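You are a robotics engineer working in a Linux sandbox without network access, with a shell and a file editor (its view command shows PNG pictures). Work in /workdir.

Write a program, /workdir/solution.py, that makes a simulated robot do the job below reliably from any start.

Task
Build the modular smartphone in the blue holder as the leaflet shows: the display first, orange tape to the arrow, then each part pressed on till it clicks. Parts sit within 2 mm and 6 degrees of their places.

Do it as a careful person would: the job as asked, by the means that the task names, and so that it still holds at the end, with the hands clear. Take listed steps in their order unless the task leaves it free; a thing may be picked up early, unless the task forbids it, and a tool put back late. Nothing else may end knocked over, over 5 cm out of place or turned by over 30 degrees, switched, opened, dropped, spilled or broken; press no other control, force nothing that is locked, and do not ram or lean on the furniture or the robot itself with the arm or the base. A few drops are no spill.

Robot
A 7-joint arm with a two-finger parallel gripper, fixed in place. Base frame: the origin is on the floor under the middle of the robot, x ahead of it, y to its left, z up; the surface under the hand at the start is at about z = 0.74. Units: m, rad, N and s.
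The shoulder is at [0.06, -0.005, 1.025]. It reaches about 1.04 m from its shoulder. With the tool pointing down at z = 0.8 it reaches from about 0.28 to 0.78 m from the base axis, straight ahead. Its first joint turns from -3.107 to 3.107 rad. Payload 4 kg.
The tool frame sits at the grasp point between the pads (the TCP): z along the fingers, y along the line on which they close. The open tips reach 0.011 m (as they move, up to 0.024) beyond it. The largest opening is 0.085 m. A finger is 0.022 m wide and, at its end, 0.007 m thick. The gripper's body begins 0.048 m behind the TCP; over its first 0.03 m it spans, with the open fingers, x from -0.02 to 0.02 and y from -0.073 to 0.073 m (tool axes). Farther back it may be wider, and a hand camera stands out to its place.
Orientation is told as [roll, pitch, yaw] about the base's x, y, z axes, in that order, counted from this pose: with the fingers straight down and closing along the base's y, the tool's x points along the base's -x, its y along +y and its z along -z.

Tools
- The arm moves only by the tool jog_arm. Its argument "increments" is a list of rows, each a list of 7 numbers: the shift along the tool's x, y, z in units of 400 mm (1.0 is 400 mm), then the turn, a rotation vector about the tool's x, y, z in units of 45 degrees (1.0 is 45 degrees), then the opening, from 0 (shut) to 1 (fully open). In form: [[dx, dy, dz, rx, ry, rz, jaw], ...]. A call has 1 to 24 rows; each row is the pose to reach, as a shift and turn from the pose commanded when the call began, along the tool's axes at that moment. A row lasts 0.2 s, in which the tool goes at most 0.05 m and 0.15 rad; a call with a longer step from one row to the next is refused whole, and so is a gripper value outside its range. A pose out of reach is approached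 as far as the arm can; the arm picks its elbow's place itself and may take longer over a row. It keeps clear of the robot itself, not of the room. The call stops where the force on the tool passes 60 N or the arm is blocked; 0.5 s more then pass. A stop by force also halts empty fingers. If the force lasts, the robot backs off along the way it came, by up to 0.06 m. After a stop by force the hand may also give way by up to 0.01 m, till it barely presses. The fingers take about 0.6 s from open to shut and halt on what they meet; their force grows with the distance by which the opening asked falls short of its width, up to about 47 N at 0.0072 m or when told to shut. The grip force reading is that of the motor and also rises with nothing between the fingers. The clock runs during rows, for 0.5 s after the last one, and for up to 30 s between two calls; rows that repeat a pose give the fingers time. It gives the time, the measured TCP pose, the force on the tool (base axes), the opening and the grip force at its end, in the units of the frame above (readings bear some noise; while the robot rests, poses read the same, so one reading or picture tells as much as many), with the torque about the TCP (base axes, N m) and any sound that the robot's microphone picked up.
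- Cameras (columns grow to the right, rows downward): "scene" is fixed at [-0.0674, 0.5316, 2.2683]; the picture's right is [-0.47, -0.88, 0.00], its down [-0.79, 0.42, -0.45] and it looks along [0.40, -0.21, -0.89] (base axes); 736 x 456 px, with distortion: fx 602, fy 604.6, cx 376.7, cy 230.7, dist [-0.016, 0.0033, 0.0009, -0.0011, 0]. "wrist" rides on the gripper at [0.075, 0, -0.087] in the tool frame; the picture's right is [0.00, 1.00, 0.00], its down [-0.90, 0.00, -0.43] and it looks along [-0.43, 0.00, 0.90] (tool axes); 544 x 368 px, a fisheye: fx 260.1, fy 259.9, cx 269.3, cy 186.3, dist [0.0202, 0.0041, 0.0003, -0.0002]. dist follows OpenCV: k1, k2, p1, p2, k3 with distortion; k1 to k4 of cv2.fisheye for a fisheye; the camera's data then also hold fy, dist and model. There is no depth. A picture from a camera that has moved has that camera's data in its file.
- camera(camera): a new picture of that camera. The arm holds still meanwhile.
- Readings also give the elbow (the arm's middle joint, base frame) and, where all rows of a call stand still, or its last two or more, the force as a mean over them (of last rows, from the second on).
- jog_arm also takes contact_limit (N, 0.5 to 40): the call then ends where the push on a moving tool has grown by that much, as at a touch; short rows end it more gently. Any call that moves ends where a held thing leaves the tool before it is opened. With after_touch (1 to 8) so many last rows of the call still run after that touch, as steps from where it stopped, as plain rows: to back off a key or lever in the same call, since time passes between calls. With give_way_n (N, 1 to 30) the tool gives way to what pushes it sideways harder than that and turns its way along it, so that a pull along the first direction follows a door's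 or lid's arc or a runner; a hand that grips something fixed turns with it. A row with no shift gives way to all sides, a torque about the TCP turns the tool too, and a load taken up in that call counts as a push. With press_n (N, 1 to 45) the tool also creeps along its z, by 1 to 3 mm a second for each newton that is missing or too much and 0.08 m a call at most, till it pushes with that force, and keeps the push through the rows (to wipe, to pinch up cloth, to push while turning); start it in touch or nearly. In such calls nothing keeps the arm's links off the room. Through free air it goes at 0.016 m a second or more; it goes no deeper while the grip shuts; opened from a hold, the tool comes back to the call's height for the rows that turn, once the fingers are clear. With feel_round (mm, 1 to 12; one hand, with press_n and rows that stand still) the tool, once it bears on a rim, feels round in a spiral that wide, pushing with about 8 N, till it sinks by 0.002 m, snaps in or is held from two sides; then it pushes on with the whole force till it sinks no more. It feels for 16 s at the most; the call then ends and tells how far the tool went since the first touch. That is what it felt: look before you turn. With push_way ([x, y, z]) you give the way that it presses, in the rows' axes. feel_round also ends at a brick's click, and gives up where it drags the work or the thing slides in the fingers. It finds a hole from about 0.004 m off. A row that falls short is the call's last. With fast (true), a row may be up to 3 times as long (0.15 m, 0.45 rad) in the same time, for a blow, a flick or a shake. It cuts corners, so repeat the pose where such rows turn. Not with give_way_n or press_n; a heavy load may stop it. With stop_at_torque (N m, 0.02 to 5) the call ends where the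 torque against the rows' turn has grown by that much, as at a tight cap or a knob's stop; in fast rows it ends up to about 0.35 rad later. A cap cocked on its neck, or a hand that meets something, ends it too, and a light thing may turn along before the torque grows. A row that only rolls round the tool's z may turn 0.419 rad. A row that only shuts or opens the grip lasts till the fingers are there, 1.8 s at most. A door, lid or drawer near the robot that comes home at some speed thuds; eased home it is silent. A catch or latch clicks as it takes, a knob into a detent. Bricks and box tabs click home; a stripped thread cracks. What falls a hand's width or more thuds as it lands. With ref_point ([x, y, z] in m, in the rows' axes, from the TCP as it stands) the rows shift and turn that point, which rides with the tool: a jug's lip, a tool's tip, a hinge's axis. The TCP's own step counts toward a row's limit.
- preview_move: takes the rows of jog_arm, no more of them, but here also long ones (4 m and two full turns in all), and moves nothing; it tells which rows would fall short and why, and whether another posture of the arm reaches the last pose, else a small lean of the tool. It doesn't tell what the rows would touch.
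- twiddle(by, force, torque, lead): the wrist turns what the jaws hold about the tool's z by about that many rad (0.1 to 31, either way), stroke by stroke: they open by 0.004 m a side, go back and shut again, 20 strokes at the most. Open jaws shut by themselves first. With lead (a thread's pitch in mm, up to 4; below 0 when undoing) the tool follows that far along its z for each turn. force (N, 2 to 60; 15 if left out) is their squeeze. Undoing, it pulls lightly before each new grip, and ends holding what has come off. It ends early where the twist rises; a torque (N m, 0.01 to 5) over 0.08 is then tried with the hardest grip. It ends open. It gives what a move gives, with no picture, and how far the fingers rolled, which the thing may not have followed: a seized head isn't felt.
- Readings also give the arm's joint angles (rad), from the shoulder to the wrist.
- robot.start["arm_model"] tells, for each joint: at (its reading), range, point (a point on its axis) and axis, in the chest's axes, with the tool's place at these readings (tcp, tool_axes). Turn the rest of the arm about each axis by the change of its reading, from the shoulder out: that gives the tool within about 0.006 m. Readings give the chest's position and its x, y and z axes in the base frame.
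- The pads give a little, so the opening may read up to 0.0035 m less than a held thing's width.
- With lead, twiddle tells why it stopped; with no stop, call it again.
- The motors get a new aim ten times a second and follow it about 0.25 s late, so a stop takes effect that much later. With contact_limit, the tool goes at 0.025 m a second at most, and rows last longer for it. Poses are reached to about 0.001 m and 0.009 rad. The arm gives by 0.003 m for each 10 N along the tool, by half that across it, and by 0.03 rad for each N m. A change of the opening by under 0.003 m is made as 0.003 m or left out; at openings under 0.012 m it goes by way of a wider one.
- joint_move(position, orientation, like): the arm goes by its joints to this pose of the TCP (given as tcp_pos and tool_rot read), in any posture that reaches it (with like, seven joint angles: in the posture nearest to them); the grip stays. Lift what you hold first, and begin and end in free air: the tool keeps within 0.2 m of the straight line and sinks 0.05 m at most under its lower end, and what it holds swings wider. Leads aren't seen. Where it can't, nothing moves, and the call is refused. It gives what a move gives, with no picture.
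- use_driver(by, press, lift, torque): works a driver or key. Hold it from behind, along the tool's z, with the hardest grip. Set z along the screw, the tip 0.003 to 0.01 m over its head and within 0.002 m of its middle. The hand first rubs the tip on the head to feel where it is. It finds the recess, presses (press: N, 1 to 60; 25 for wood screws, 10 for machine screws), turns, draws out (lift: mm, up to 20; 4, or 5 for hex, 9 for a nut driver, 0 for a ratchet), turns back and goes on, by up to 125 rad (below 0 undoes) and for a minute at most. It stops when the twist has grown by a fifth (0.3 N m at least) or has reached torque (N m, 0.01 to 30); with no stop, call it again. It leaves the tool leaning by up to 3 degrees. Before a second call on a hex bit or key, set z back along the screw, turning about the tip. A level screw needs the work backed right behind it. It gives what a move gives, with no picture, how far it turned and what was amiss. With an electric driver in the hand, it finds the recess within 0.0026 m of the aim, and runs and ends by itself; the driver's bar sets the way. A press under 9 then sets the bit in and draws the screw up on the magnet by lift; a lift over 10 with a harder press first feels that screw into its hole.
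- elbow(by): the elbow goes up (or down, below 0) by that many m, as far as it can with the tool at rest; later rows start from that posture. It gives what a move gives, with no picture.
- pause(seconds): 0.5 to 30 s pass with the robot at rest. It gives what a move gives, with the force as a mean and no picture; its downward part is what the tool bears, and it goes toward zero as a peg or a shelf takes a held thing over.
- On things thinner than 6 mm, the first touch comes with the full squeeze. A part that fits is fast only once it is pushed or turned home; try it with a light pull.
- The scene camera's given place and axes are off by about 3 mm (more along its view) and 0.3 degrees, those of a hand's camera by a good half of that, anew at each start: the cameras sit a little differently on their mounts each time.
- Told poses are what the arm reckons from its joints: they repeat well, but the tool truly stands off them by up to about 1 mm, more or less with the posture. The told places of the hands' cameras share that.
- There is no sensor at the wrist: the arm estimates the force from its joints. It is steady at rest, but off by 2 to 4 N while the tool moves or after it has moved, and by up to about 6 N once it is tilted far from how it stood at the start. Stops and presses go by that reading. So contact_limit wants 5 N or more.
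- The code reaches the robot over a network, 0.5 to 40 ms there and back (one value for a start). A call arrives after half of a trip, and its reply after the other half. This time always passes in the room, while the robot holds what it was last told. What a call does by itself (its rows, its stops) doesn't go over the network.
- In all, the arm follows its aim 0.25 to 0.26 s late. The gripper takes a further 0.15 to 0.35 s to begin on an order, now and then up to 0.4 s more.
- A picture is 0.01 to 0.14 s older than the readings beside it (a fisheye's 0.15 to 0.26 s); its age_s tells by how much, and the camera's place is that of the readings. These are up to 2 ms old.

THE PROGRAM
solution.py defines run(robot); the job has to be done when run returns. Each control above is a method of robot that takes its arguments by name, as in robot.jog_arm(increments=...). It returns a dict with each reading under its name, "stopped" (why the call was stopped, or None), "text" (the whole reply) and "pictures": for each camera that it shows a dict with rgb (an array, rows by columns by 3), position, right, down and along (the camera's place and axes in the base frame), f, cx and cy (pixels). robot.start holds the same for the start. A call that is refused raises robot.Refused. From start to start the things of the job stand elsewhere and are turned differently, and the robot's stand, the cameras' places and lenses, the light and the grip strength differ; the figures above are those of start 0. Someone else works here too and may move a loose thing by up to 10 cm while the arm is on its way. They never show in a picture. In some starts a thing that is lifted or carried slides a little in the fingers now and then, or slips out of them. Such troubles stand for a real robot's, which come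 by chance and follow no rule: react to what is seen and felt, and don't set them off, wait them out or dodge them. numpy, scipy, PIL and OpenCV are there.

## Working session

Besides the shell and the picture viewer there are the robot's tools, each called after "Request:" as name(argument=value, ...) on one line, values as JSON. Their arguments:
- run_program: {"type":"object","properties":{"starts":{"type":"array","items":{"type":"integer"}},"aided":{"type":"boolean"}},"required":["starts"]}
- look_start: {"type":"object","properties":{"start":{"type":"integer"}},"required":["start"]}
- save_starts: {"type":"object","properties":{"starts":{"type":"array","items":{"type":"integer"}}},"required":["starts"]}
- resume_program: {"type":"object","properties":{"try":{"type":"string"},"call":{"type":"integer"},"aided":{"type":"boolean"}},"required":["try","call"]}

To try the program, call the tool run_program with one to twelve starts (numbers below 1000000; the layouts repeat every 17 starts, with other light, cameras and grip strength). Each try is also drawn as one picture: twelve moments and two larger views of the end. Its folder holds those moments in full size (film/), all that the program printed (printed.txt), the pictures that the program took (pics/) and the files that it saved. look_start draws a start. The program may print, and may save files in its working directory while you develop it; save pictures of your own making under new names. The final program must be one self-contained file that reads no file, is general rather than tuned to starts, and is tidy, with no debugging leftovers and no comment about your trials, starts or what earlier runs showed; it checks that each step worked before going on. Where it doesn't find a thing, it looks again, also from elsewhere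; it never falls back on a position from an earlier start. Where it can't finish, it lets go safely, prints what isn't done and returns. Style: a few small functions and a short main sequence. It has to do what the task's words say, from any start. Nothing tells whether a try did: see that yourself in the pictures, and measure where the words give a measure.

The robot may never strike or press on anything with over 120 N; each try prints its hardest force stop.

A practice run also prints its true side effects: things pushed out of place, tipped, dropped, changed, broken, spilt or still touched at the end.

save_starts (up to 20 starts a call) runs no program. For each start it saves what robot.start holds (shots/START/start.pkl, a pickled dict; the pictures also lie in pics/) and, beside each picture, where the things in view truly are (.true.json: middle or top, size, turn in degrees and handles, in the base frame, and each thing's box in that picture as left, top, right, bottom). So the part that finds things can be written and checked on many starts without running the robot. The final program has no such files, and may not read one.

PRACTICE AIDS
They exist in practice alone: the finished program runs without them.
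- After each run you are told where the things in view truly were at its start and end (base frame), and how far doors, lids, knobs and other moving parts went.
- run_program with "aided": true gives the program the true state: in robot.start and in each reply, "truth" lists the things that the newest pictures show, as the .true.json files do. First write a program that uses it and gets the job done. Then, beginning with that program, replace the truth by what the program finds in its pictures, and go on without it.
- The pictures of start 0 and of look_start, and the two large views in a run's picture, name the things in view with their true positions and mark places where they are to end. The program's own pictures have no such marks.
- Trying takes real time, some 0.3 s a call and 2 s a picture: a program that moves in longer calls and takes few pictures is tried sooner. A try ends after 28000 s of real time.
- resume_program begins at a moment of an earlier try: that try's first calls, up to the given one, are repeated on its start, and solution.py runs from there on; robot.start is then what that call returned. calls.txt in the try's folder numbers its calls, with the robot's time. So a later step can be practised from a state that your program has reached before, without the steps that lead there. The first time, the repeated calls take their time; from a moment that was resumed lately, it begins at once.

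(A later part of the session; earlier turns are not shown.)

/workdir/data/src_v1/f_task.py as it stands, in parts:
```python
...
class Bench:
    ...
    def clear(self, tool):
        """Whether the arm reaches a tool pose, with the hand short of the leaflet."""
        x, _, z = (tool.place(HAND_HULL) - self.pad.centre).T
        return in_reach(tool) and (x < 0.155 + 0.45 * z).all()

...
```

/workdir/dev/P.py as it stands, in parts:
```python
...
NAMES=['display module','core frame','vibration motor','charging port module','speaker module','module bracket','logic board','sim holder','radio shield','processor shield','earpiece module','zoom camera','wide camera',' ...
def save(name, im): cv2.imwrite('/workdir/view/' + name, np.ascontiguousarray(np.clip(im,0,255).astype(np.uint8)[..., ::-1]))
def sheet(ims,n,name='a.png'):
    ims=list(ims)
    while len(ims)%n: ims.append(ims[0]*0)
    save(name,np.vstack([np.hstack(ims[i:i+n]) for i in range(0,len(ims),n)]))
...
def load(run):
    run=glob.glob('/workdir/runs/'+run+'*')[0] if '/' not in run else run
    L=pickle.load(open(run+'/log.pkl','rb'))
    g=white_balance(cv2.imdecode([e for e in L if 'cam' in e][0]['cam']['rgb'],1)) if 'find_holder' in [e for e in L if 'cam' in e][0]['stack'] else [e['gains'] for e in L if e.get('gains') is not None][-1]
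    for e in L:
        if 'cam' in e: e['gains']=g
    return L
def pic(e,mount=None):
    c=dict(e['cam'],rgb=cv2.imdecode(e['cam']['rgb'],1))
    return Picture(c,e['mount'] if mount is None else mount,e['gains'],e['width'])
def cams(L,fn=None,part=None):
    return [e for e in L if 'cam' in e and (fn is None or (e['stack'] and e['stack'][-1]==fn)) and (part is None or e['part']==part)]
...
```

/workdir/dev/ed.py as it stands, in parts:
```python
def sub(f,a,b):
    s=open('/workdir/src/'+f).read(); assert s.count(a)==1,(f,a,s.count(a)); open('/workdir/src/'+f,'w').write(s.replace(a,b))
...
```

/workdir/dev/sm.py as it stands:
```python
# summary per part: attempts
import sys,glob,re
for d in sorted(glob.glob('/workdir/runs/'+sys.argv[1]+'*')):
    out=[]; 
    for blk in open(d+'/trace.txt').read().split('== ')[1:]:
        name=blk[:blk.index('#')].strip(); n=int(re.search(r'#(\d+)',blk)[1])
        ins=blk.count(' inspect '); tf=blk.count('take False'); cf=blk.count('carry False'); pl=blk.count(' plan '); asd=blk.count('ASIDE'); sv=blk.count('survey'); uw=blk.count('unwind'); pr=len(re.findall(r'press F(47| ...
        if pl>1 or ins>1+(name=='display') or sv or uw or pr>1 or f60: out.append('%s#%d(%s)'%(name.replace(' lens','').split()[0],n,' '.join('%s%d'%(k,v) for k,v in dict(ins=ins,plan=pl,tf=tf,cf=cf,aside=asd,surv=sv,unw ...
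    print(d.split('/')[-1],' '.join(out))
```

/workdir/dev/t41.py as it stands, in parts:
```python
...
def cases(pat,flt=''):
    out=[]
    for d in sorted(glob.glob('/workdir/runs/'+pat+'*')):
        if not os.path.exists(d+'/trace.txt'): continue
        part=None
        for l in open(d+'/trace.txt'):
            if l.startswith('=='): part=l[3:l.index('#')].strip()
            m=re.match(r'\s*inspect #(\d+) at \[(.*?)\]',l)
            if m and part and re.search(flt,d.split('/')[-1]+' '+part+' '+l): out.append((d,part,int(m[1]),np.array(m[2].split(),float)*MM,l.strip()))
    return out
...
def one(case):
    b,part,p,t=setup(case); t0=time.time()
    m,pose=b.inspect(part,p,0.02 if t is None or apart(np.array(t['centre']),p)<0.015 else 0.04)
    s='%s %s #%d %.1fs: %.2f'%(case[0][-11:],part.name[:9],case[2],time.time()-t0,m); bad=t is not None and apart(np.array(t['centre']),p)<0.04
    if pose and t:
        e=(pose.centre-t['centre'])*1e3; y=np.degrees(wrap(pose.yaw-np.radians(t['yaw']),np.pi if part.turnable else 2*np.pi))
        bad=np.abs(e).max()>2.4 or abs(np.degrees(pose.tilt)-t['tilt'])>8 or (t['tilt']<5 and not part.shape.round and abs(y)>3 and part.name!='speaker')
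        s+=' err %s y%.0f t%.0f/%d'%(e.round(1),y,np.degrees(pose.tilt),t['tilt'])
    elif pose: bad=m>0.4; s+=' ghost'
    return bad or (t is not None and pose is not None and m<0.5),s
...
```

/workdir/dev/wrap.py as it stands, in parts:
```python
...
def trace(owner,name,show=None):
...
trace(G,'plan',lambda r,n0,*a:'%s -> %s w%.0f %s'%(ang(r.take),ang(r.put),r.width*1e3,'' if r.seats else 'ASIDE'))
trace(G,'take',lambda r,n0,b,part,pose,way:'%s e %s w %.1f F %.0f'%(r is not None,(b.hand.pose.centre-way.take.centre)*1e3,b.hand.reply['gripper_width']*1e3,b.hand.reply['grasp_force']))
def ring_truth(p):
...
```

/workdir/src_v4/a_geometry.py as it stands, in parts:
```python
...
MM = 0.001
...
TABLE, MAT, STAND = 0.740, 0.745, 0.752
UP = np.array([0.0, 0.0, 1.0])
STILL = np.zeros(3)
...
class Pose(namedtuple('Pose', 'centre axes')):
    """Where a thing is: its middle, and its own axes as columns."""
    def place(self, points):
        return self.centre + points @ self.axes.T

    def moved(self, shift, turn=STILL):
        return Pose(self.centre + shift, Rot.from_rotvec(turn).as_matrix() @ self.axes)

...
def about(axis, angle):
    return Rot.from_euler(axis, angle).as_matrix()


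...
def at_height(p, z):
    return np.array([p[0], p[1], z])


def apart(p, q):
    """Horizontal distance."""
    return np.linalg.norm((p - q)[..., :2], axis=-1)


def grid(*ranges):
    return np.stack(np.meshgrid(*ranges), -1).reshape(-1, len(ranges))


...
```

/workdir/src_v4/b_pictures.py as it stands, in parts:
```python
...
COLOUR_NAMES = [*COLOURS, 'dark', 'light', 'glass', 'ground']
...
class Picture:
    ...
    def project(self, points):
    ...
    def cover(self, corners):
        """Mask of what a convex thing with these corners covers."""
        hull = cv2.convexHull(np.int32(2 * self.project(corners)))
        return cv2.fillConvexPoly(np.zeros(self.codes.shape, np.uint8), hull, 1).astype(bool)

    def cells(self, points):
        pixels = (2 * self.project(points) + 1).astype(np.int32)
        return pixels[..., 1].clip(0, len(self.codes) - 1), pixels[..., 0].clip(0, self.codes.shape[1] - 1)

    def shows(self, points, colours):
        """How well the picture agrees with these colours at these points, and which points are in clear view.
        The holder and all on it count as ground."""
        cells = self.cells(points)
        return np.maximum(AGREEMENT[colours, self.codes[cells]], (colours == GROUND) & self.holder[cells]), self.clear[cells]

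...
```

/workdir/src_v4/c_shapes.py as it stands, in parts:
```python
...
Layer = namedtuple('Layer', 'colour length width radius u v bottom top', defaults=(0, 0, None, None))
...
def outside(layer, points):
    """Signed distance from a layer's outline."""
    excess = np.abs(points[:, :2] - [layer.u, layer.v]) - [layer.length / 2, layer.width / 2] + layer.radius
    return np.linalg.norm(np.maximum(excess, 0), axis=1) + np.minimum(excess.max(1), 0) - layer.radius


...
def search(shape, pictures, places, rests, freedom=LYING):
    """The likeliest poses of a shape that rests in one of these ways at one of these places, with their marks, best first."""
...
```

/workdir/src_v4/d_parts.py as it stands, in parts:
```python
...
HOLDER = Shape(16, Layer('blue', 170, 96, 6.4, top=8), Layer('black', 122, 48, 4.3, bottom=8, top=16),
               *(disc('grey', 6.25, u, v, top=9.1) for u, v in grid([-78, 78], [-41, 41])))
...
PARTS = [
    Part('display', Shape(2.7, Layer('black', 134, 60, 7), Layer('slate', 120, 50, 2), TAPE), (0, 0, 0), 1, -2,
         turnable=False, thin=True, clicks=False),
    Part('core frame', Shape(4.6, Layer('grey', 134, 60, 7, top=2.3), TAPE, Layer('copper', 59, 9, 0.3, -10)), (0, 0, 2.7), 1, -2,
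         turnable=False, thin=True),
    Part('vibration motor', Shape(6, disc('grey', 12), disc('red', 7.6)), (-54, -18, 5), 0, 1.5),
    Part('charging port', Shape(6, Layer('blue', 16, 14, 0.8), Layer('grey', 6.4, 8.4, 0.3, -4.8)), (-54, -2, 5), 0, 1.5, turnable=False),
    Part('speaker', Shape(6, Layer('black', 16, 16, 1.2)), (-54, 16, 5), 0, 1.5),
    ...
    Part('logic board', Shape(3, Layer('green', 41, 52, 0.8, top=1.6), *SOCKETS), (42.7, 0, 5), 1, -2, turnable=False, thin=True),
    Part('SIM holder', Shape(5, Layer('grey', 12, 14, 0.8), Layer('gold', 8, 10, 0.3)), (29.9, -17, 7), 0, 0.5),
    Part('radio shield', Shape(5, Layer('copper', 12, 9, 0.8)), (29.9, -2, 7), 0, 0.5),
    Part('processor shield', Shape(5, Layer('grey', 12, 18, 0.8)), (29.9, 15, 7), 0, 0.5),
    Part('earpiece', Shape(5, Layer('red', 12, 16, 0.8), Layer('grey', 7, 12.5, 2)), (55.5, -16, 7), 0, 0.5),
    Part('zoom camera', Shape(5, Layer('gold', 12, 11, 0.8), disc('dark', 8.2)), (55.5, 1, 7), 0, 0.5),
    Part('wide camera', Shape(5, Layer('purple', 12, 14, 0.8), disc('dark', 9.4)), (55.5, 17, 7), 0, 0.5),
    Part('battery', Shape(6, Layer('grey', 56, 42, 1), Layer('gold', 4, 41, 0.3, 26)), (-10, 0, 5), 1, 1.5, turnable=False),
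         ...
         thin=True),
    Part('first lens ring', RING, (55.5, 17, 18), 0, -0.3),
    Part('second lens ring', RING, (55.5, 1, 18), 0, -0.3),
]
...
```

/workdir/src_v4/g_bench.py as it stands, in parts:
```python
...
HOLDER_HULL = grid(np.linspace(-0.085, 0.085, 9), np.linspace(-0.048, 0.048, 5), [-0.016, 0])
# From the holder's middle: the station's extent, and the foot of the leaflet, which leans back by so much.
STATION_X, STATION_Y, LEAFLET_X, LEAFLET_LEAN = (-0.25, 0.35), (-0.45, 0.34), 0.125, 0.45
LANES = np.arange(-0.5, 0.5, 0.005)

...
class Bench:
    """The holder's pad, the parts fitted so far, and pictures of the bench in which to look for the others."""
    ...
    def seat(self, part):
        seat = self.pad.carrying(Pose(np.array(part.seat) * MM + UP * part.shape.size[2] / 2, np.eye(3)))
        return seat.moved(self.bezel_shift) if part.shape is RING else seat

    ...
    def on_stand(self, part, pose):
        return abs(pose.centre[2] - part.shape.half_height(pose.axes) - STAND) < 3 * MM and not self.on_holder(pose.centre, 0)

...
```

```bash
cd /workdir && python dev/sm.py 051 | cut -c1-330; python dev/slips.py 051 | cut -c1-110 | grep -v call1
```

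```text
051_start71 display#79(ins4 plan2 cf1) core#154(ins4 plan2 cf1 hard1) module#249(ins8 plan6 tf3 cf1 aside2 hard1 F601) logic#450(ins6 plan5 tf2 cf1 aside1 hard1) battery#632(ins4 plan2 cf1 hard1) charging#751(ins5 plan3 cf1 aside1 unw1 hard1) back#903(ins15 plan14 tf12 cf1 aside13)
051_start72 display#83(ins5 plan3 cf1 aside1) core#216(ins4 plan2 cf1 hard1) module#318(ins17 plan9 tf4 cf1 aside3 unw1 hard3)
051_start73 display#78(ins21 plan10 tf7 cf2 aside9)
051_start74 display#83(ins3 plan2 cf1) core#149(ins14 plan13 tf4 cf8 aside2)
051_start75 display#84(ins4 plan2 cf1) core#164(ins4 plan2 cf1 hard1) module#267(ins3 plan2 cf1 hard1) logic#347(ins6 plan5 tf2 cf1 aside1 hard1) battery#560(ins23 plan2 tf1 cf1 aside1 surv4 unw3)
051_start76 display#81(ins4 plan2 cf1) core#153(ins2 plan1 cf1 hard1) module#207(ins6 plan5 tf2 cf1 aside1 hard1) logic#367(ins9 plan6 tf2 cf2 aside3 hard1) battery#632(ins4 plan2 cf1 hard1) charging#733(ins17 plan10 tf9 cf1 aside5)
051_start77 display#84(ins4 plan2 cf1) core#169(ins16 plan11 tf5 cf6 aside3)
051_start78 display#82(ins18 plan11 tf9 cf2 aside10)
051_start71 16 carries
   display carry#1 call2 dt2.6 d79 z792 -> ([0.487, 0.31, 0.753], 0)
   core frame carry#3 call2 dt2.6 d97 z792 -> ([0.573, 0.277, 0.759], 4)
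   module bracket carry#5 call2 dt5.6 d367 z797 -> ([0.592, 0.128, 0.763], 2)
   logic board carry#8 call2 dt3.6 d199 z794 -> ([0.56, 0.092, 0.765], 2)
   battery carry#11 call2 dt3.3 d106 z798 -> ([0.574, 0.198, 0.754], 6)
   charging coil carry#13 call2 dt3.2 d153 z796 -> ([0.625, 0.135, 0.757], 41)
   back shell carry#16 call2 dt4.6 d264 z796 -> ([0.618, 0.135, 0.763], 20)
051_start72 9 carries
   display carry#1 call2 dt3.6 d188 z793 -> ([0.561, 0.253, 0.755], 16)
   core frame carry#4 call2 dt2.7 d79 z792 -> ([0.608, 0.349, 0.758], 3)
   module bracket carry#6 call2 dt4.8 d309 z797 -> ([0.673, 0.106, 0.756], 29)
051_start73 2 carries
   display carry#1 call2 dt3.7 d182 z791 -> ([0.558, 0.17, 0.753], 14)
051_start74 10 carries
   display carry#1 call2 dt4.9 d294 z792 -> ([0.672, 0.265, 0.761], 3)
   core frame carry#3 call2 dt3.4 d159 z796 -> ([0.656, 0.39, 0.758], 17)
051_start75 10 carries
   display carry#1 call2 dt4.1 d241 z793 -> ([0.562, 0.194, 0.762], 4)
   core frame carry#3 call2 dt2.3 d60 z794 -> ([0.575, 0.362, 0.757], 3)
   module bracket carry#5 call2 dt3.9 d213 z799 -> ([0.624, 0.016, 0.747], 0)
   logic board carry#7 call2 dt2.7 d100 z795 -> ([0.515, 0.213, 0.748], 4)
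   battery carry#10 call2 dt2.7 d99 z799 -> ([0.581, 0.223, 0.763], 33)
051_start76 13 carries
   display carry#1 call2 dt4.0 d235 z792 -> ([0.559, 0.161, 0.762], 0)
   core frame carry#3 call2 dt4.6 d252 z793 -> ([0.585, 0.095, 0.762], 0)
   module bracket carry#4 call2 dt5.2 d347 z799 -> ([0.599, 0.1, 0.762], 3)
   logic board carry#7 call2 dt2.4 d80 z794 -> ([0.501, 0.196, 0.746], 0)
   logic board carry#8 call2 dt2.9 d92 z797 -> ([0.527, 0.143, 0.752], 25)
   battery carry#11 call2 dt3.1 d75 z798 -> ([0.578, 0.188, 0.76], 11)
   charging coil carry#13 call2 dt2.2 d60 z796 -> ([0.656, 0.214, 0.754], 13)
051_start77 8 carries
   display carry#1 call2 dt3.8 d210 z792 -> ([0.625, 0.187, 0.761], 4)
   core frame carry#3 call2 dt3.3 d135 z792 -> ([0.655, 0.236, 0.759], 19)
051_start78 2 carries
   display carry#1 call2 dt4.2 d260 z792 -> ([0.603, 0.203, 0.748], 3)
```

```bash
cd /workdir && cat > dev/dv.py <<'EOF'
# pictures right after each drop
from P import *
ims=[]
for d in sorted(glob.glob('/workdir/runs/'+sys.argv[1]+'*')):
    L=load(d); seen=set()
    for i,e in enumerate(L):
        if 'carry' in e['stack'] and e['grasp_force']<4 and e['part'] not in seen:
            seen.add(e['part']); C=[q for q in L[i:] if 'cam' in q][:3]
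            if len(C)<3: continue
            q=pic(C[2]); im=cv2.resize(q.rgb[10:300,82:462],(320,244),interpolation=cv2.INTER_AREA).clip(0,255).astype(np.uint8)
            cv2.putText(im,'%s %s #%d'%(d[-2:],e['part'],e['n']),(2,14),0,0.5,(255,255,0),1,cv2.LINE_AA); ims.append(im)
a=int(sys.argv[2]) if len(sys.argv)>2 else 0
print(len(ims)); sheet(ims[a:a+20],5)
EOF
cd dev && python dv.py 051
```

```text
27
```

View /workdir/view/a.png

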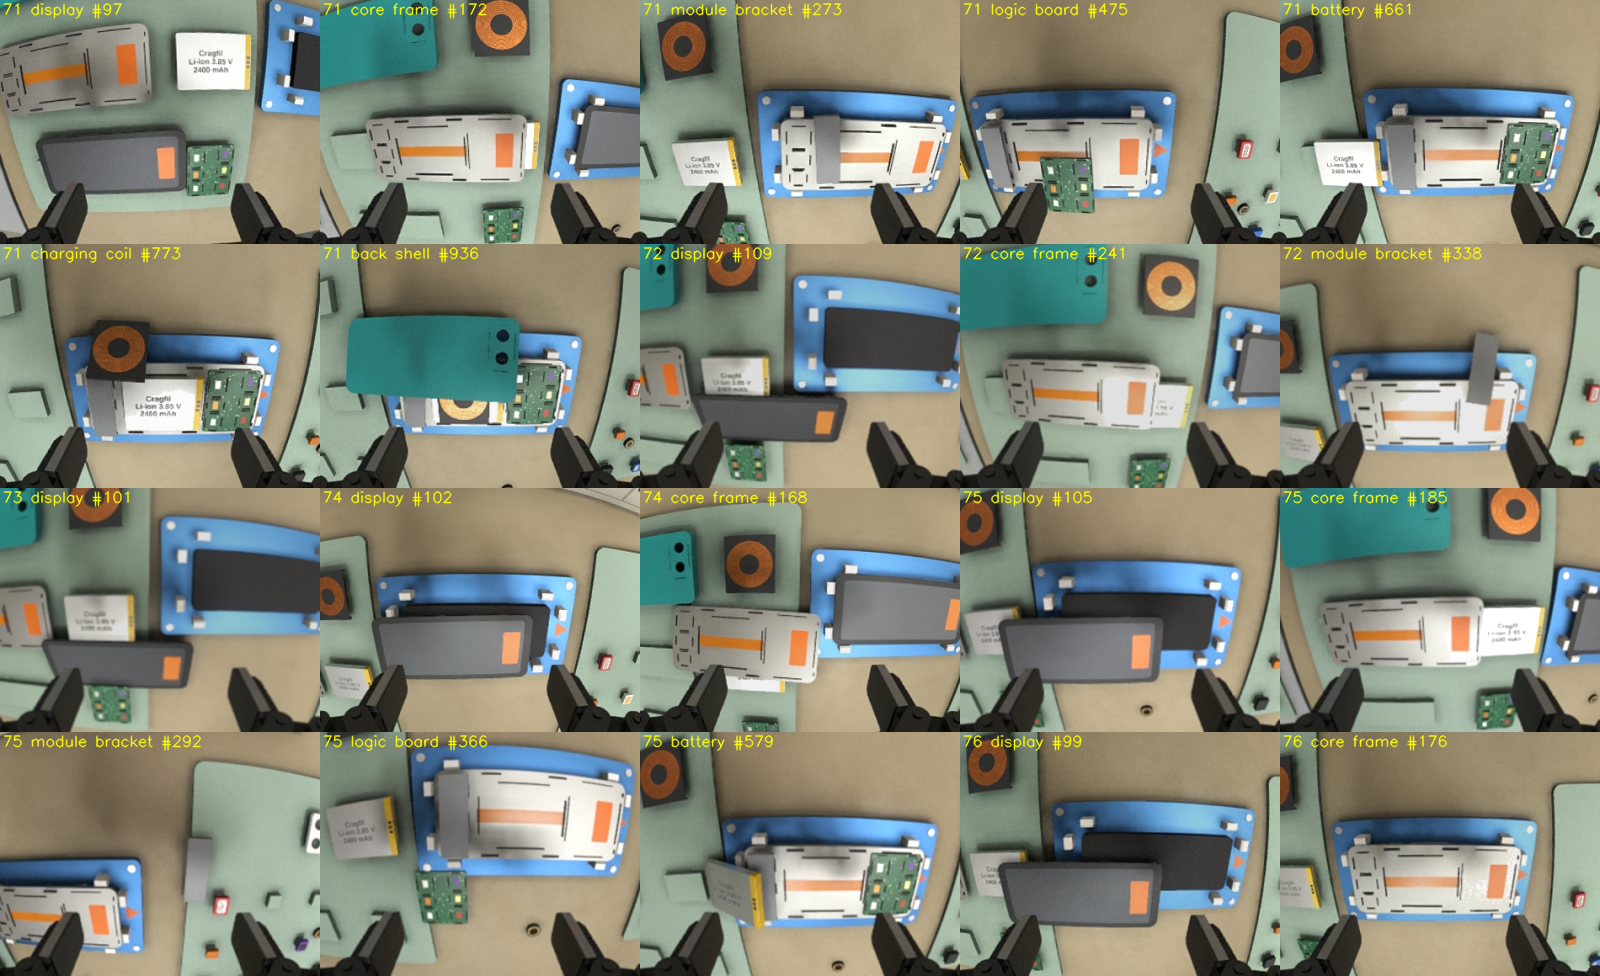

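```bash
cd /workdir && cat > dev/t52.py <<'EOF'
from P import *
import re
def pad_of(d):
    l=[l for l in open(d+'/trace.txt') if l.strip().startswith('calibrate')][-1]; v=[float(x) for x in re.findall(r'-?[\d.]+',l)[:4]]
    return Pose(np.array(v[:3])*MM,about('z',np.radians(v[3])))
def rect(q,frame,us,vs,z):
    pts=frame.place(grid(us,vs,[z])*MM); px=q.project(pts).reshape(len(vs),len(us),2).astype(np.float32)
    return cv2.remap(q.rgb,px,None,cv2.INTER_CUBIC).clip(0,255).astype(np.uint8)
if __name__=='__main__':
    d=glob.glob('/workdir/runs/050_start61')[0]; L=load(d); pad=pad_of(d)
    C=cams(L,'calibrate'); mount=[e for e in L if 'cam' in e][20]['mount']
    P=[pic(e,mount) for e in C]
    us,vs=np.arange(30,90,0.2),np.arange(48,-48,-0.2)
    ims=[]
    for z in (2,5,8):
        im=np.mean([rect(q,pad,us,vs,z) for q in (P[3],P[7],P[8],P[4])],0).astype(np.uint8)
        for u in range(30,90,10): cv2.line(im,(int((u-30)*5),0),(int((u-30)*5),8),(255,255,0))
        for v in range(-40,50,10): cv2.line(im,(0,int((48-v)*5)),(8,int((48-v)*5)),(255,255,0))
        ims.append(im)
    im=cv2.resize(P[4].rgb[60:300,150:390],(480,480),interpolation=cv2.INTER_CUBIC).clip(0,255).astype(np.uint8)
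    save('a.png',np.hstack(ims+[im]))
EOF
cd dev && python t52.py
```

```text
(no output)
```

View /workdir/view/a.png

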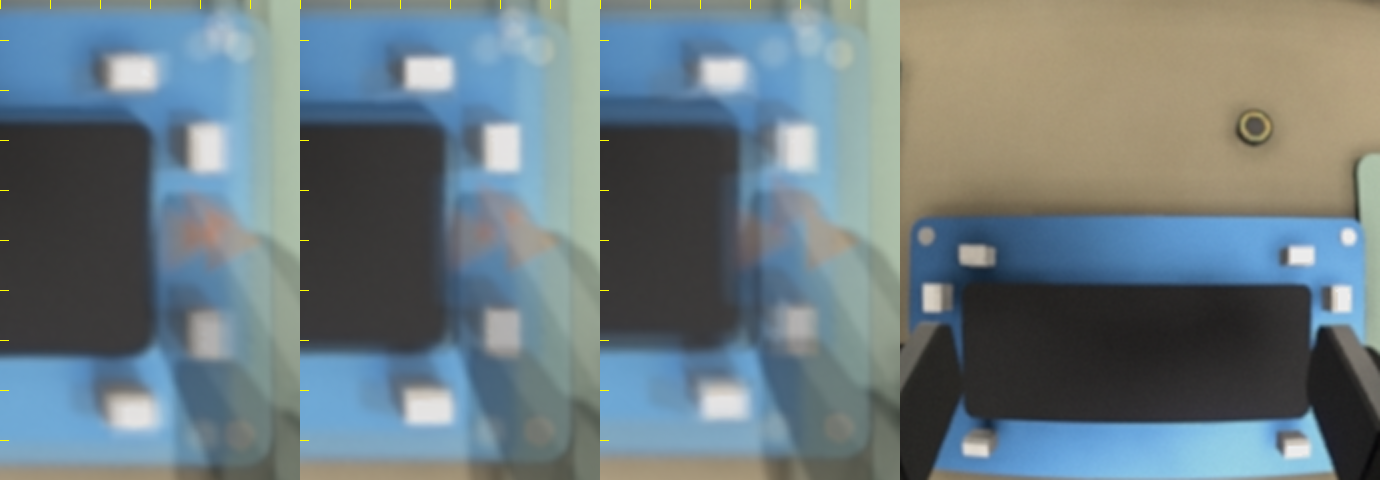

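```bash
cd /workdir && cat > dev/t53.py <<'EOF'
from t52 import *
d=glob.glob('/workdir/runs/050_start59')[0]; L=load(d)
C=[e for e in L if 'cam' in e and 'survey' in e['stack']][-10:]; P=[pic(e) for e in C]
out=[]
for (c,yaw,parts) in (([579,305],-92,[(485,348,134,60),(580,345,134,60),(675,343,134,60),(482,234,41,52),(577,231,56,42),(672,229,40,45.6)]),([560,-127],-80,[(453,-67,16,16),(652,-190,18,53.5),(507,-58,12,9),(480,-221,12,18)])):
    fr=Pose(np.array([*c,0])*MM,about('z',np.radians(yaw)))
    us,vs=np.arange(-135,135,0.4),np.arange(160,-160,-0.4)
    pts=fr.place(grid(us,vs,[752])*MM)
    cost=np.array([np.linalg.norm(q.eye-pts,axis=1)+~q.clear[q.cells(pts)] for q in P]); best=cost.argmin(0).reshape(len(vs),len(us))
    R=np.array([rect(q,fr,us,vs,752) for q in P]); im=np.take_along_axis(R,best[None,:,:,None],0)[0].copy()
    for x,y,l,w in parts:
        u,v,_=(np.array([x,y,0])*MM-fr.centre)@fr.axes/MM
        cv2.rectangle(im,(int((u-l/2+135)/0.4),int((160-v-w/2)/0.4)),(int((u+l/2+135)/0.4),int((160-v+w/2)/0.4)),(255,0,255))
    out.append(im)
save('a.png',np.hstack(out))
EOF
cd dev && python t53.py
```

```text
(no output)
```

View /workdir/view/a.png

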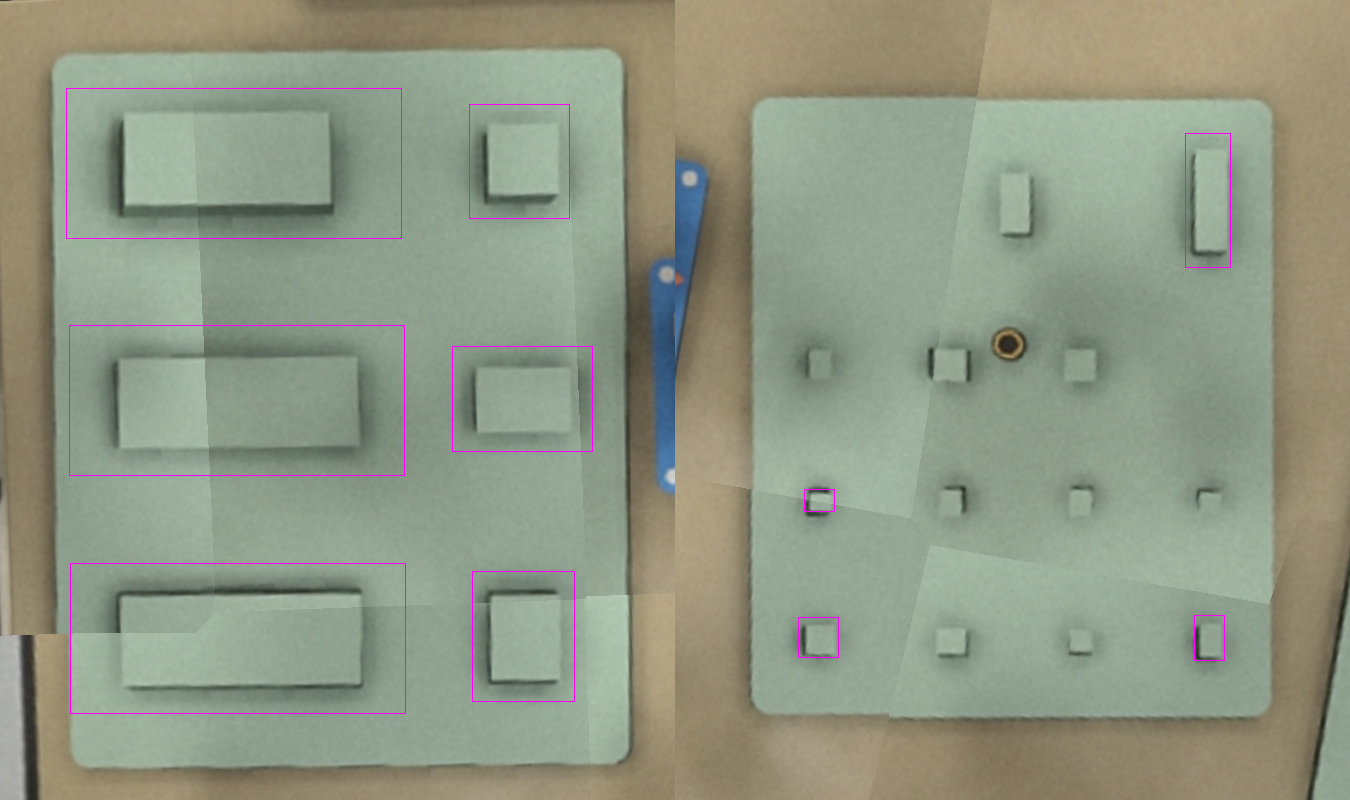

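```bash
cd /workdir && f(){ sed -n "/== $2/,/== $3/p" runs/051_start$1/trace.txt | grep -v rival | sed 's/the commanded pose.*got//; s/the commanded pose is now the measured one//; s/the force on the tool//' | cut -c1-150 | head -$4; }; f 75 battery xx 16; f 72 module xx 42; f 74 core xx 24
```

```text
== battery #560 t=818
   inspect #560 at [579. 272. 757.] -> 0.84 [579.  269.9 755.5] y-87.5 t0 err [ 1.  -0.1  0.5] y-0.5 (tilt 0)
   plan [579, 270, 776]@[0, 272] -> [586, 154, 785]@[0, 270] w42 
   take True e [-0.2  0.1  0.6] w 42.0 F 55
   DROP at 3/6
   carry False w 50.8 F 0
   inspect #581 at [585. 174. 777.] -> 0.40 [602.8 147.9 751.2] y91.3 t154 err [ 21.8 -75.1 -11.8] y-178.7 (tilt 33)
   inspect #590 at [603. 148. 751.] -> 0.29 [593.1 144.  761.2] y177.4 t171 err [ 12.1 -79.   -1.8] y-92.6 (tilt 33)
   inspect #599 at [593. 146. 776.] -> 0.29 [594.9 144.9 763.9] y180.0 t180 err [ 13.9 -78.1   0.9] y-90.0 (tilt 33)
   inspect #608 at [573. 223. 746.] -> 0.46 [581.6 223.1 763. ] y-90.3 t33 err [0.6 0.1 0. ] y-0.3 (tilt 33)
   inspect #617 at [587. 181. 762.] -> 0.29 [593.  145.  761.8] y179.3 t180 err [ 12.  -78.   -1.2] y-90.7 (tilt 33)
   inspect #626 at [582. 223. 763.] -> 0.37 [581.2 223.1 762.2] y87.6 t148 err [ 0.2  0.1 -0.8] y177.6 (tilt 33)
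   survey 
   inspect #668 at [582. 228. 770.] -> 0.45 [581.7 222.7 763.2] y89.5 t148 err [ 0.7 -0.3  0.2] y179.5 (tilt 33)
   inspect #677 at [613. 157. 745.] -> 0.26 [596.6 152.2 761.1] y-90.0 t180 err [ 15.6 -70.8  -1.9] y-0.0 (tilt 33)
   inspect #686 at [561. 154. 759.] -> 0.27 [591.5 162.4 786.4] y-0.5 t180 err [ 10.5 -60.6  23.4] y89.5 (tilt 33)
== module bracket #318 t=489
   inspect #318 at [ 722. -158.  751.] -> 0.65 [ 720.3 -158.4  754. ] y91.7 t0 err [-0.7 -0.4  0. ] y-0.3 (tilt 0)
   plan [720, -158, 775]@[0, 182] -> [635, 198, 787]@[0, 180] w18 
   take True e [ 0.1 -0.  -0.2] w 18.0 F 42
   DROP at 14/19
   carry False w 26.5 F 0
   inspect #340 at [651. 141. 776.] -> 0.43 [662.9 170.5 778.3] y2.3 t132 err [-10.1  64.5  22.3] y-79.7 (tilt 29)
   inspect #349 at [663. 170. 778.] -> 0.43 [656.4 162.7 762.3] y-179.4 t24 err [-16.6  56.7   6.3] y-81.4 (tilt 29)
   plan [656, 163, 774]@[0, 183] -> [525, 144, 761]@[0, 243] w54 ASIDE
     #362 install/take t=581 stopped in row 19:  changed by as much as was asked;   [656.2 163.8 781.1] [-0.1, 1.0, 3.0]
     #366 install/take t=586 stopped in row 2: the held thing left the tool;   [658.6 161.9 784.4] [-1.8, 0.1, 1.3]
   take False e [ 2.3 -1.5 10.2] w 44.9 F 1
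   inspect #368 at [656. 163. 762.] -> 0.41 [659.1 165.2 765.3] y0.2 t0 err [-18.9  59.2  11.3] y-84.8 (tilt 25)
   inspect #377 at [659. 165. 765.] -> 0.43 [665.  155.8 756. ] y179.9 t90 err [-13.   49.8   2. ] y-85.1 (tilt 25)
   plan [673, 156, 768]@[0, 180] -> [522, 139, 760]@[57, 243] w54 ASIDE
     #392 install/take t=641 stopped in row 15:  changed by as much as was asked;   [671.9 156.2 779.2] [-1.2, 1.0, 1.8]
     #395 install/take t=644 stopped in row 2: the held thing left the tool;   [676.9 155.1 771.8] [-0.2, 0.1, 0.0]
   take False e [ 4.5 -1.4  4.1] w 45.6 F 0
   inspect #397 at [665. 156. 756.] -> 0.72 [692.2 106.9 746.1] y-86.9 t9 err [ 0.2 -1.1  0.1] y0.1 (tilt 9)
   inspect #406 at [692. 107. 746.] -> 0.66 [691.9 107.  746.1] y-87.0 t8 err [-0.1 -1.   0.1] y-0.0 (tilt 9)
   plan [692, 107, 766]@[15, 183] -> [635, 198, 786]@[15, 180] w18 
    press F5 -> -0.2 | [-0.1 -0.1 -0.1]2 [-0.1 0. -0.2]5 [-0.1 -0.1 -0.2]7 [-0.7 -0.3 -0.4]0
   take True e [0.1 0.2 0. ] w 18.0 F 40
   carry True w 18.0 F 40
    press F5 -> 2.6 | [0.6 0.3 2.8]2 [0.6 0.3 2.7]4 [0.5 0.3 2.6]6 [-1.  0.1 2.8]0
    press F47 -> 1.8 | [-0.  0.2 1.9]46 [-0.1 0.2 1.9]47 [-0.  0.2 1.8]49 [0.4 0.2 2.8]2
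   inspect #459 at [635. 198. 766.] -> 0.49 [638.7 200.5 764. ] y88.0 t10 err [-0.3 -0.5  0. ] y-0.0 (tilt 10)
   inspect #468 at [639. 200. 764.] -> 0.49 [638.7 200.4 763.5] y87.0 t10 err [-0.3 -0.6 -0.5] y-1.0 (tilt 10)
   plan [639, 200, 781]@[0, 177] -> [635, 198, 783]@[0, 180] w18 
     #481 install/take t=781 stopped in row 15:  changed by as much as was asked;   [638.7 202.2 787.4] [-1.4, 0.8, 1.1]
   take True e [ 2.5 -2.9  6.4] w 18.4 F 39
   carry True w 18.4 F 39
    press F5 -> -2.2 | [0. -0.1 1. ]0 [0. -0.3 -0.5]0 [-0.4 -0.3 -2.2]0 [-0.4 -0.2 -2.2]0
    press F47 -> -2.2 | [-0.4 -0.2 -2.2]0
     #503 install/inspect t=805 stopped in row 2: the arm was blocked (hand on something outside);   [634.9 154.1 821. ] [-0.2, 2.5, -0.4]
     #504 install/inspect t=806  pop [639.6 142.3 838.7] [2.5, 30.2, 20.6]
     #505 install/inspect t=808 stopped in row 2: the arm was blocked (hand on something outside);   [638.2 151.4 821.4] [-1.4, 3.5, -0.1]
    unwind #505
   inspect #501 at [635. 198. 766.] -> 0.57 [644.4 151.3 766.4] y-65.8 t5 err [ 0.4 -0.7 -0.6] y0.2 (tilt 5)
   inspect #516 at [644. 151. 766.] -> 0.52 [643.9 151.3 766. ] y-65.9 t4 err [-0.1 -0.7 -1. ] y0.1 (tilt 5)
   plan [644, 151, 786]@[0, 204] -> [635, 198, 786]@[0, 180] w18 
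   take True e [ 1.8 -0.7  3. ] w 18.4 F 42
== core frame #149 t=207
   inspect #149 at [629. 493. 753.] -> 0.83 [628.9 493.7 754.3] y-91.3 t0 err [-0.1 -0.3  0.3] y-0.3 (tilt 0)
   plan [629, 494, 772]@[20, 269] -> [685, 245, 778]@[20, 270] w60 
   take True e [ 0.1 -0.3 -0. ] w 60.1 F 24
   DROP at 6/13
   carry False w 72.0 F 0
   inspect #170 at [663. 340. 778.] -> 0.56 [655.3 389.3 758.4] y-94.3 t17 err [-0.7 -0.7  0.4] y-0.3 (tilt 17)
   inspect #179 at [655. 389. 758.] -> 0.64 [655.4 389.  758.5] y-94.3 t17 err [-0.6 -1.   0.5] y-0.3 (tilt 17)
   plan [656, 391, 768]@[17, 265] -> [576, 244, 762]@[17, 161] w60 ASIDE
     #198 install/take t=321 stopped in row 21:  changed by as much as was asked;   [656.1 390.9 777.6] [-0.4, 0.6, 1.4]
    press F5 -> 10.7 | [0.2 -0.1 11.2]1 [0.4 -0.1 11. ]3 [-1.3 0.2 10.7]6 [-0.1 0. 11.2]3
   take False e [ 0.4  0.1 12. ] w 56.0 F 0
   inspect #209 at [655. 389. 758.] -> 0.57 [659.9 389.7 758.2] y-96.9 t17 err [-0.1 -0.3  0.2] y0.1 (tilt 17)
   plan [660, 391, 767]@[17, 263] -> [576, 244, 762]@[17, 161] w60 ASIDE
     #228 install/take t=389 stopped in row 23:  changed by as much as was asked;   [661.7 391.7 777. ] [-0.7, 0.5, 1.4]
    press F5 -> 12.1 | [0.6 0.1 12.5]2 [-0.2 -0.1 12.7]4 [-1.6 0.1 12.1]6 [-0.9 -0.4 13. ]1
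   take False e [-0.2  0.8 13.5] w 56.0 F 0
   inspect #240 at [660. 390. 758.] -> 0.53 [665.1 390.2 755.8] y-96.5 t0 err [0.1 0.2 0.8] y-0.5 (tilt 13)
   plan [661, 350, 770]@[0, 264] -> [685, 205, 776]@[0, 270] w60 
   take True e [-0.6  2.   5.5] w 57.6 F 6
   carry False w 56.0 F 0
   inspect #260 at [665. 390. 777.] -> 0.53 [670.3 387.5 755.3] y-95.6 t0 err [-0.7 -0.5  0.3] y-0.6 (tilt 11)
   plan [670, 388, 772]@[10, 264] -> [685, 245, 777]@[10, 270] w60 
   take True e [1.  3.1 2.5] w 58.4 F 6
```

```bash
cd /workdir && cat > src/f_relief.py <<'EOF'
# ---------------------------------------------------------------- the relief of the bench

# From the holder's middle: the station's extent, and the foot of the leaflet, which leans back by so much.
STATION_X, STATION_Y, LEAFLET_X, LEAFLET_LEAN = (-0.25, 0.35), (-0.45, 0.34), 0.125, 0.45
LOOSE_TOP = 0.758
STAND_SHARE = 0.72
SLOPES = np.vstack([STILL] + [about('z', np.arange(16) * np.pi / 8)[:, :, 0] * slope for slope in (0.05, 0.1, 0.17, 0.26, 0.38, 0.55, 0.8)])


class Relief:
    """Heights on a raster: of the things whose shapes and places are known, and of loose ones wherever no ground was seen."""

    def __init__(self, pad):
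        ranges = np.arange(*STATION_X, MM), np.arange(*STATION_Y, MM)
        self.places = np.float32(at_height(pad.centre, 0) + grid(*ranges, [0]))
        self.counts = np.array([len(steps) for steps in ranges])
        self.solid, self.loose = np.float32(np.full((2, len(self.places)), [[TABLE], [LOOSE_TOP]]))
        for layer in HOLDER.layers[:2] + STOPS:
            self.add(layer, pad.moved(-UP * HOLDER.size[2]))

    def cells(self, points):
        steps = np.int32((points[..., :2] - self.places[0, :2]) / MM + 0.5).clip(0, self.counts - 1)
        return steps[..., 1] * self.counts[0] + steps[..., 0]

    def known(self, points):
        return self.solid[self.cells(points)]

    def height(self, points):
        return np.maximum(self.solid, self.loose)[self.cells(points)]

    def under(self, layer, pose):
        near = np.flatnonzero(apart(self.places, pose.centre) < 0.1)
        return near[outside(layer, (self.places[near] - pose.centre) @ pose.axes / MM) < 0]

    def add(self, layer, base):
        """Enter a layer of a thing whose underside has this pose."""
        cells = self.under(layer, base)
        self.solid[cells], self.loose[cells] = np.maximum(self.solid[cells], base.centre[2] + layer.top * MM), TABLE

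    def take_from_stand(self, shape, pose):
        body = shape.layers[0]
        cells = self.under(body._replace(length=body.length + 8, width=body.width + 8), pose)
        self.loose[cells] = np.minimum(self.loose[cells], MAT)
        stand = body._replace(length=body.length * STAND_SHARE, width=body.width * STAND_SHARE, radius=0, top=0)
        self.add(stand, Pose(at_height(pose.centre, STAND), pose.axes))

    def carve(self, picture):
        """Lower the relief to the mat or the table where a picture shows them."""
        for level, colour in ((MAT, 'mat'), (TABLE, 'table')):
            cells = np.flatnonzero((apart(self.places, picture.eye) < 0.2) & (self.loose > level + MM))
            agree, clear = picture.shows(self.places[cells] + np.float32(UP * level), COLOUR_NAMES.index(colour))
            self.loose[cells[clear & (agree > 0.8)]] = level

    def resting(self, shape, places, yaws):
        """The centres and axes with which a shape, let fall upright at these places and turns, comes to lie lowest."""
        spans = [np.linspace(-0.47, 0.47, int(length / (5 * MM)) + 3) * length for length in shape.size[:2]]
        centres, axes = [], []
        for turn in about('z', yaws):
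            prints = np.float32(grid(*spans, [0]) @ turn.T)
            ground = self.height(places[:, None] + prints)
            heights = np.array([(ground - prints @ np.float32(slope)).max(1) for slope in SLOPES])
            slopes = SLOPES[heights.argmin(0)]
            lean = Rot.from_rotvec(np.cross(slopes, UP) * (1 - (slopes ** 2).sum(1, keepdims=True) / 4)).as_matrix()
            centres.append(np.c_[places[:, :2], heights.min(0) + shape.size[2] / 2])
            axes.append(lean @ turn)
        return np.vstack(centres), np.vstack(axes)

    def solidity(self, shape, pose):
        """1 for a pose whose upper side stands out over the known things, less for one that would lie inside them."""
        spots = pose.place(shape.spots[shape.spots[:, 3:6] @ pose.axes[2] > 0.55, :3])
        return np.clip(0.6 + np.percentile(spots[:, 2] - self.known(spots), 15) / (3 * MM), 0.4, 1)


EOF
cat > dev/_e.py <<'EOF'
exec(open('/workdir/dev/ed.py').read())
sub('g_bench.py','''# From the holder's middle: the station's extent, and the foot of the leaflet, which leans back by so much.
STATION_X, STATION_Y, LEAFLET_X, LEAFLET_LEAN = (-0.25, 0.35), (-0.45, 0.34), 0.125, 0.45
''','')
sub('d_parts.py',"ARROW = ","""STOPS = [Layer('grey', length, width, 0, u * along, v * across, top=21)
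         for length, width, u, v in [(10, 7, 55.5, 33.7), (7, 10, 70.7, 18)] for along, across in grid([-1, 1], [-1, 1])]
ARROW = """)
EOF
python dev/_e.py
cat > dev/R.py <<'EOF'
# rebuild the bench of a logged run at its inspect calls
from P import *
import P,re,os
SMALL=('vibration motor','charging port','speaker','SIM holder','radio shield','processor shield','earpiece','zoom camera','wide camera','first lens ring','second lens ring')
ALL=list(PARTS); TRUE=dict(zip([p.name for p in ALL],NAMES))
def pad_of(d):
    l=[l for l in open(d+'/trace.txt') if l.strip().startswith('calibrate')][-1]; v=[float(x) for x in re.findall(r'-?[\d.]+',l)[:4]]
    return Pose(np.array(v[:3])*MM,about('z',np.radians(v[3])))
def replay(d,want=lambda part,k:True):
    """yields (bench, part, p, truth, n, k, line, pose)"""
    L=load(d); txt=open(d+'/trace.txt').read()
    PARTS[:]=ALL if 'DROP' not in txt or '== vibration' in txt else [p for p in ALL if p.name not in SMALL]
    b=Bench.__new__(Bench); b.pad=pad_of(d); b.fitted=0; b.emptied=[]; b.bezel_shift=STILL; b.relief=Relief(b.pad); b.blocked=np.ones_like(LANES)
    C=[e for e in L if 'cam' in e and ('survey' in e['stack'] or 'inspect' in e['stack'])]; done=0; part=None; cache={}
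    def upto(n):
        nonlocal done
        while done<len(C) and C[done]['n']<=n:
            q=cache[C[done]['n']]=pic(C[done]); q.holder=q.cover(b.pad.place(HOLDER_HULL)); b.relief.carve(q); done+=1
            if done==10: b.pictures=list(cache.values())
            if done>13: cache.pop(C[done-4]['n'])
    for l in txt.split('\n'):
        if l.startswith('=='):
            if part: b.relief.add(part.shape.layers[0],b.seat(part).moved(-UP*part.shape.size[2]/2))
            part=[p for p in PARTS if p.name==l[3:l.index('#')].strip()][0]; b.fitted=PARTS.index(part); k=0
        if 'take True' in l and pose is not None and pose.tilt<0.1 and b.on_stand(part,pose): b.relief.take_from_stand(part.shape,pose)
        m=re.match(r'\s*inspect #(\d+) at \[(.*?)\]',l)
        if m:
            n=int(m[1]); E=[e for e in C if e['n']>n][:3]
            if len(E)<3: return
            upto(E[2]['n']); close=[cache[e['n']] for e in E][::-1]; b.close=close; b.close_views=lambda *a:close
            p=np.array(m[2].split(),float)*MM
            T=[t for e in E for t in e.get('truth') or [] if t['name']==TRUE[part.name]]
            t=min(T,key=lambda t:apart(np.array(t['centre']),p)) if T else None
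            mm=re.search(r'-> ([\d.]+) \[(.*?)\] y(\S+) t(\d+)',l)
            pose=Pose(np.array(mm[2].split(),float)*MM,about('z',np.radians(float(mm[3])))@about('x',np.radians(float(mm[4])))) if mm else None
            if want(part,k): yield b,part,p,t,n,k,l
            k+=1
def relief_image(b,c,r=0.16):
    h=b.relief.height(c+grid(np.arange(-r,r,MM),np.arange(-r,r,MM),[0])); n=int(np.sqrt(len(h))+.5)
    return cv2.applyColorMap(np.uint8(np.clip((h.reshape(n,n).T[::-1,::-1]-0.738)/0.03,0,1)*255),cv2.COLORMAP_TURBO)[...,::-1]
EOF
cat > dev/t54.py <<'EOF'
from R import *
ims=[]
for run,name in (('050_start70','display'),('051_start71','charging coil'),('051_start74','core frame'),('050_start59','battery'),('051_start75','battery'),('050_start65','module bracket'),('051_start77','core frame'),('050_start58','first lens ring')):
    t0=time.time()
    for b,part,p,t,n,k,l in replay('/workdir/runs/'+run,lambda part,k:part.name==name and k==1):
        ims.append(relief_image(b,b.pad.centre+[0,0.12 if name not in('module bracket','first lens ring') else -0.15,0],0.2)); break
    print(run,time.time()-t0)
sheet(ims,4)
EOF
cd dev; export OMP_NUM_THREADS=1; python t54.py
```

```text
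050_start70 1.1557135581970215
051_start71 5.7194836139678955
051_start74 1.7828924655914307
050_start59 4.769274473190308
051_start75 4.2682647705078125
050_start65 2.7033514976501465
051_start77 2.0305609703063965
050_start58 5.744225263595581
```

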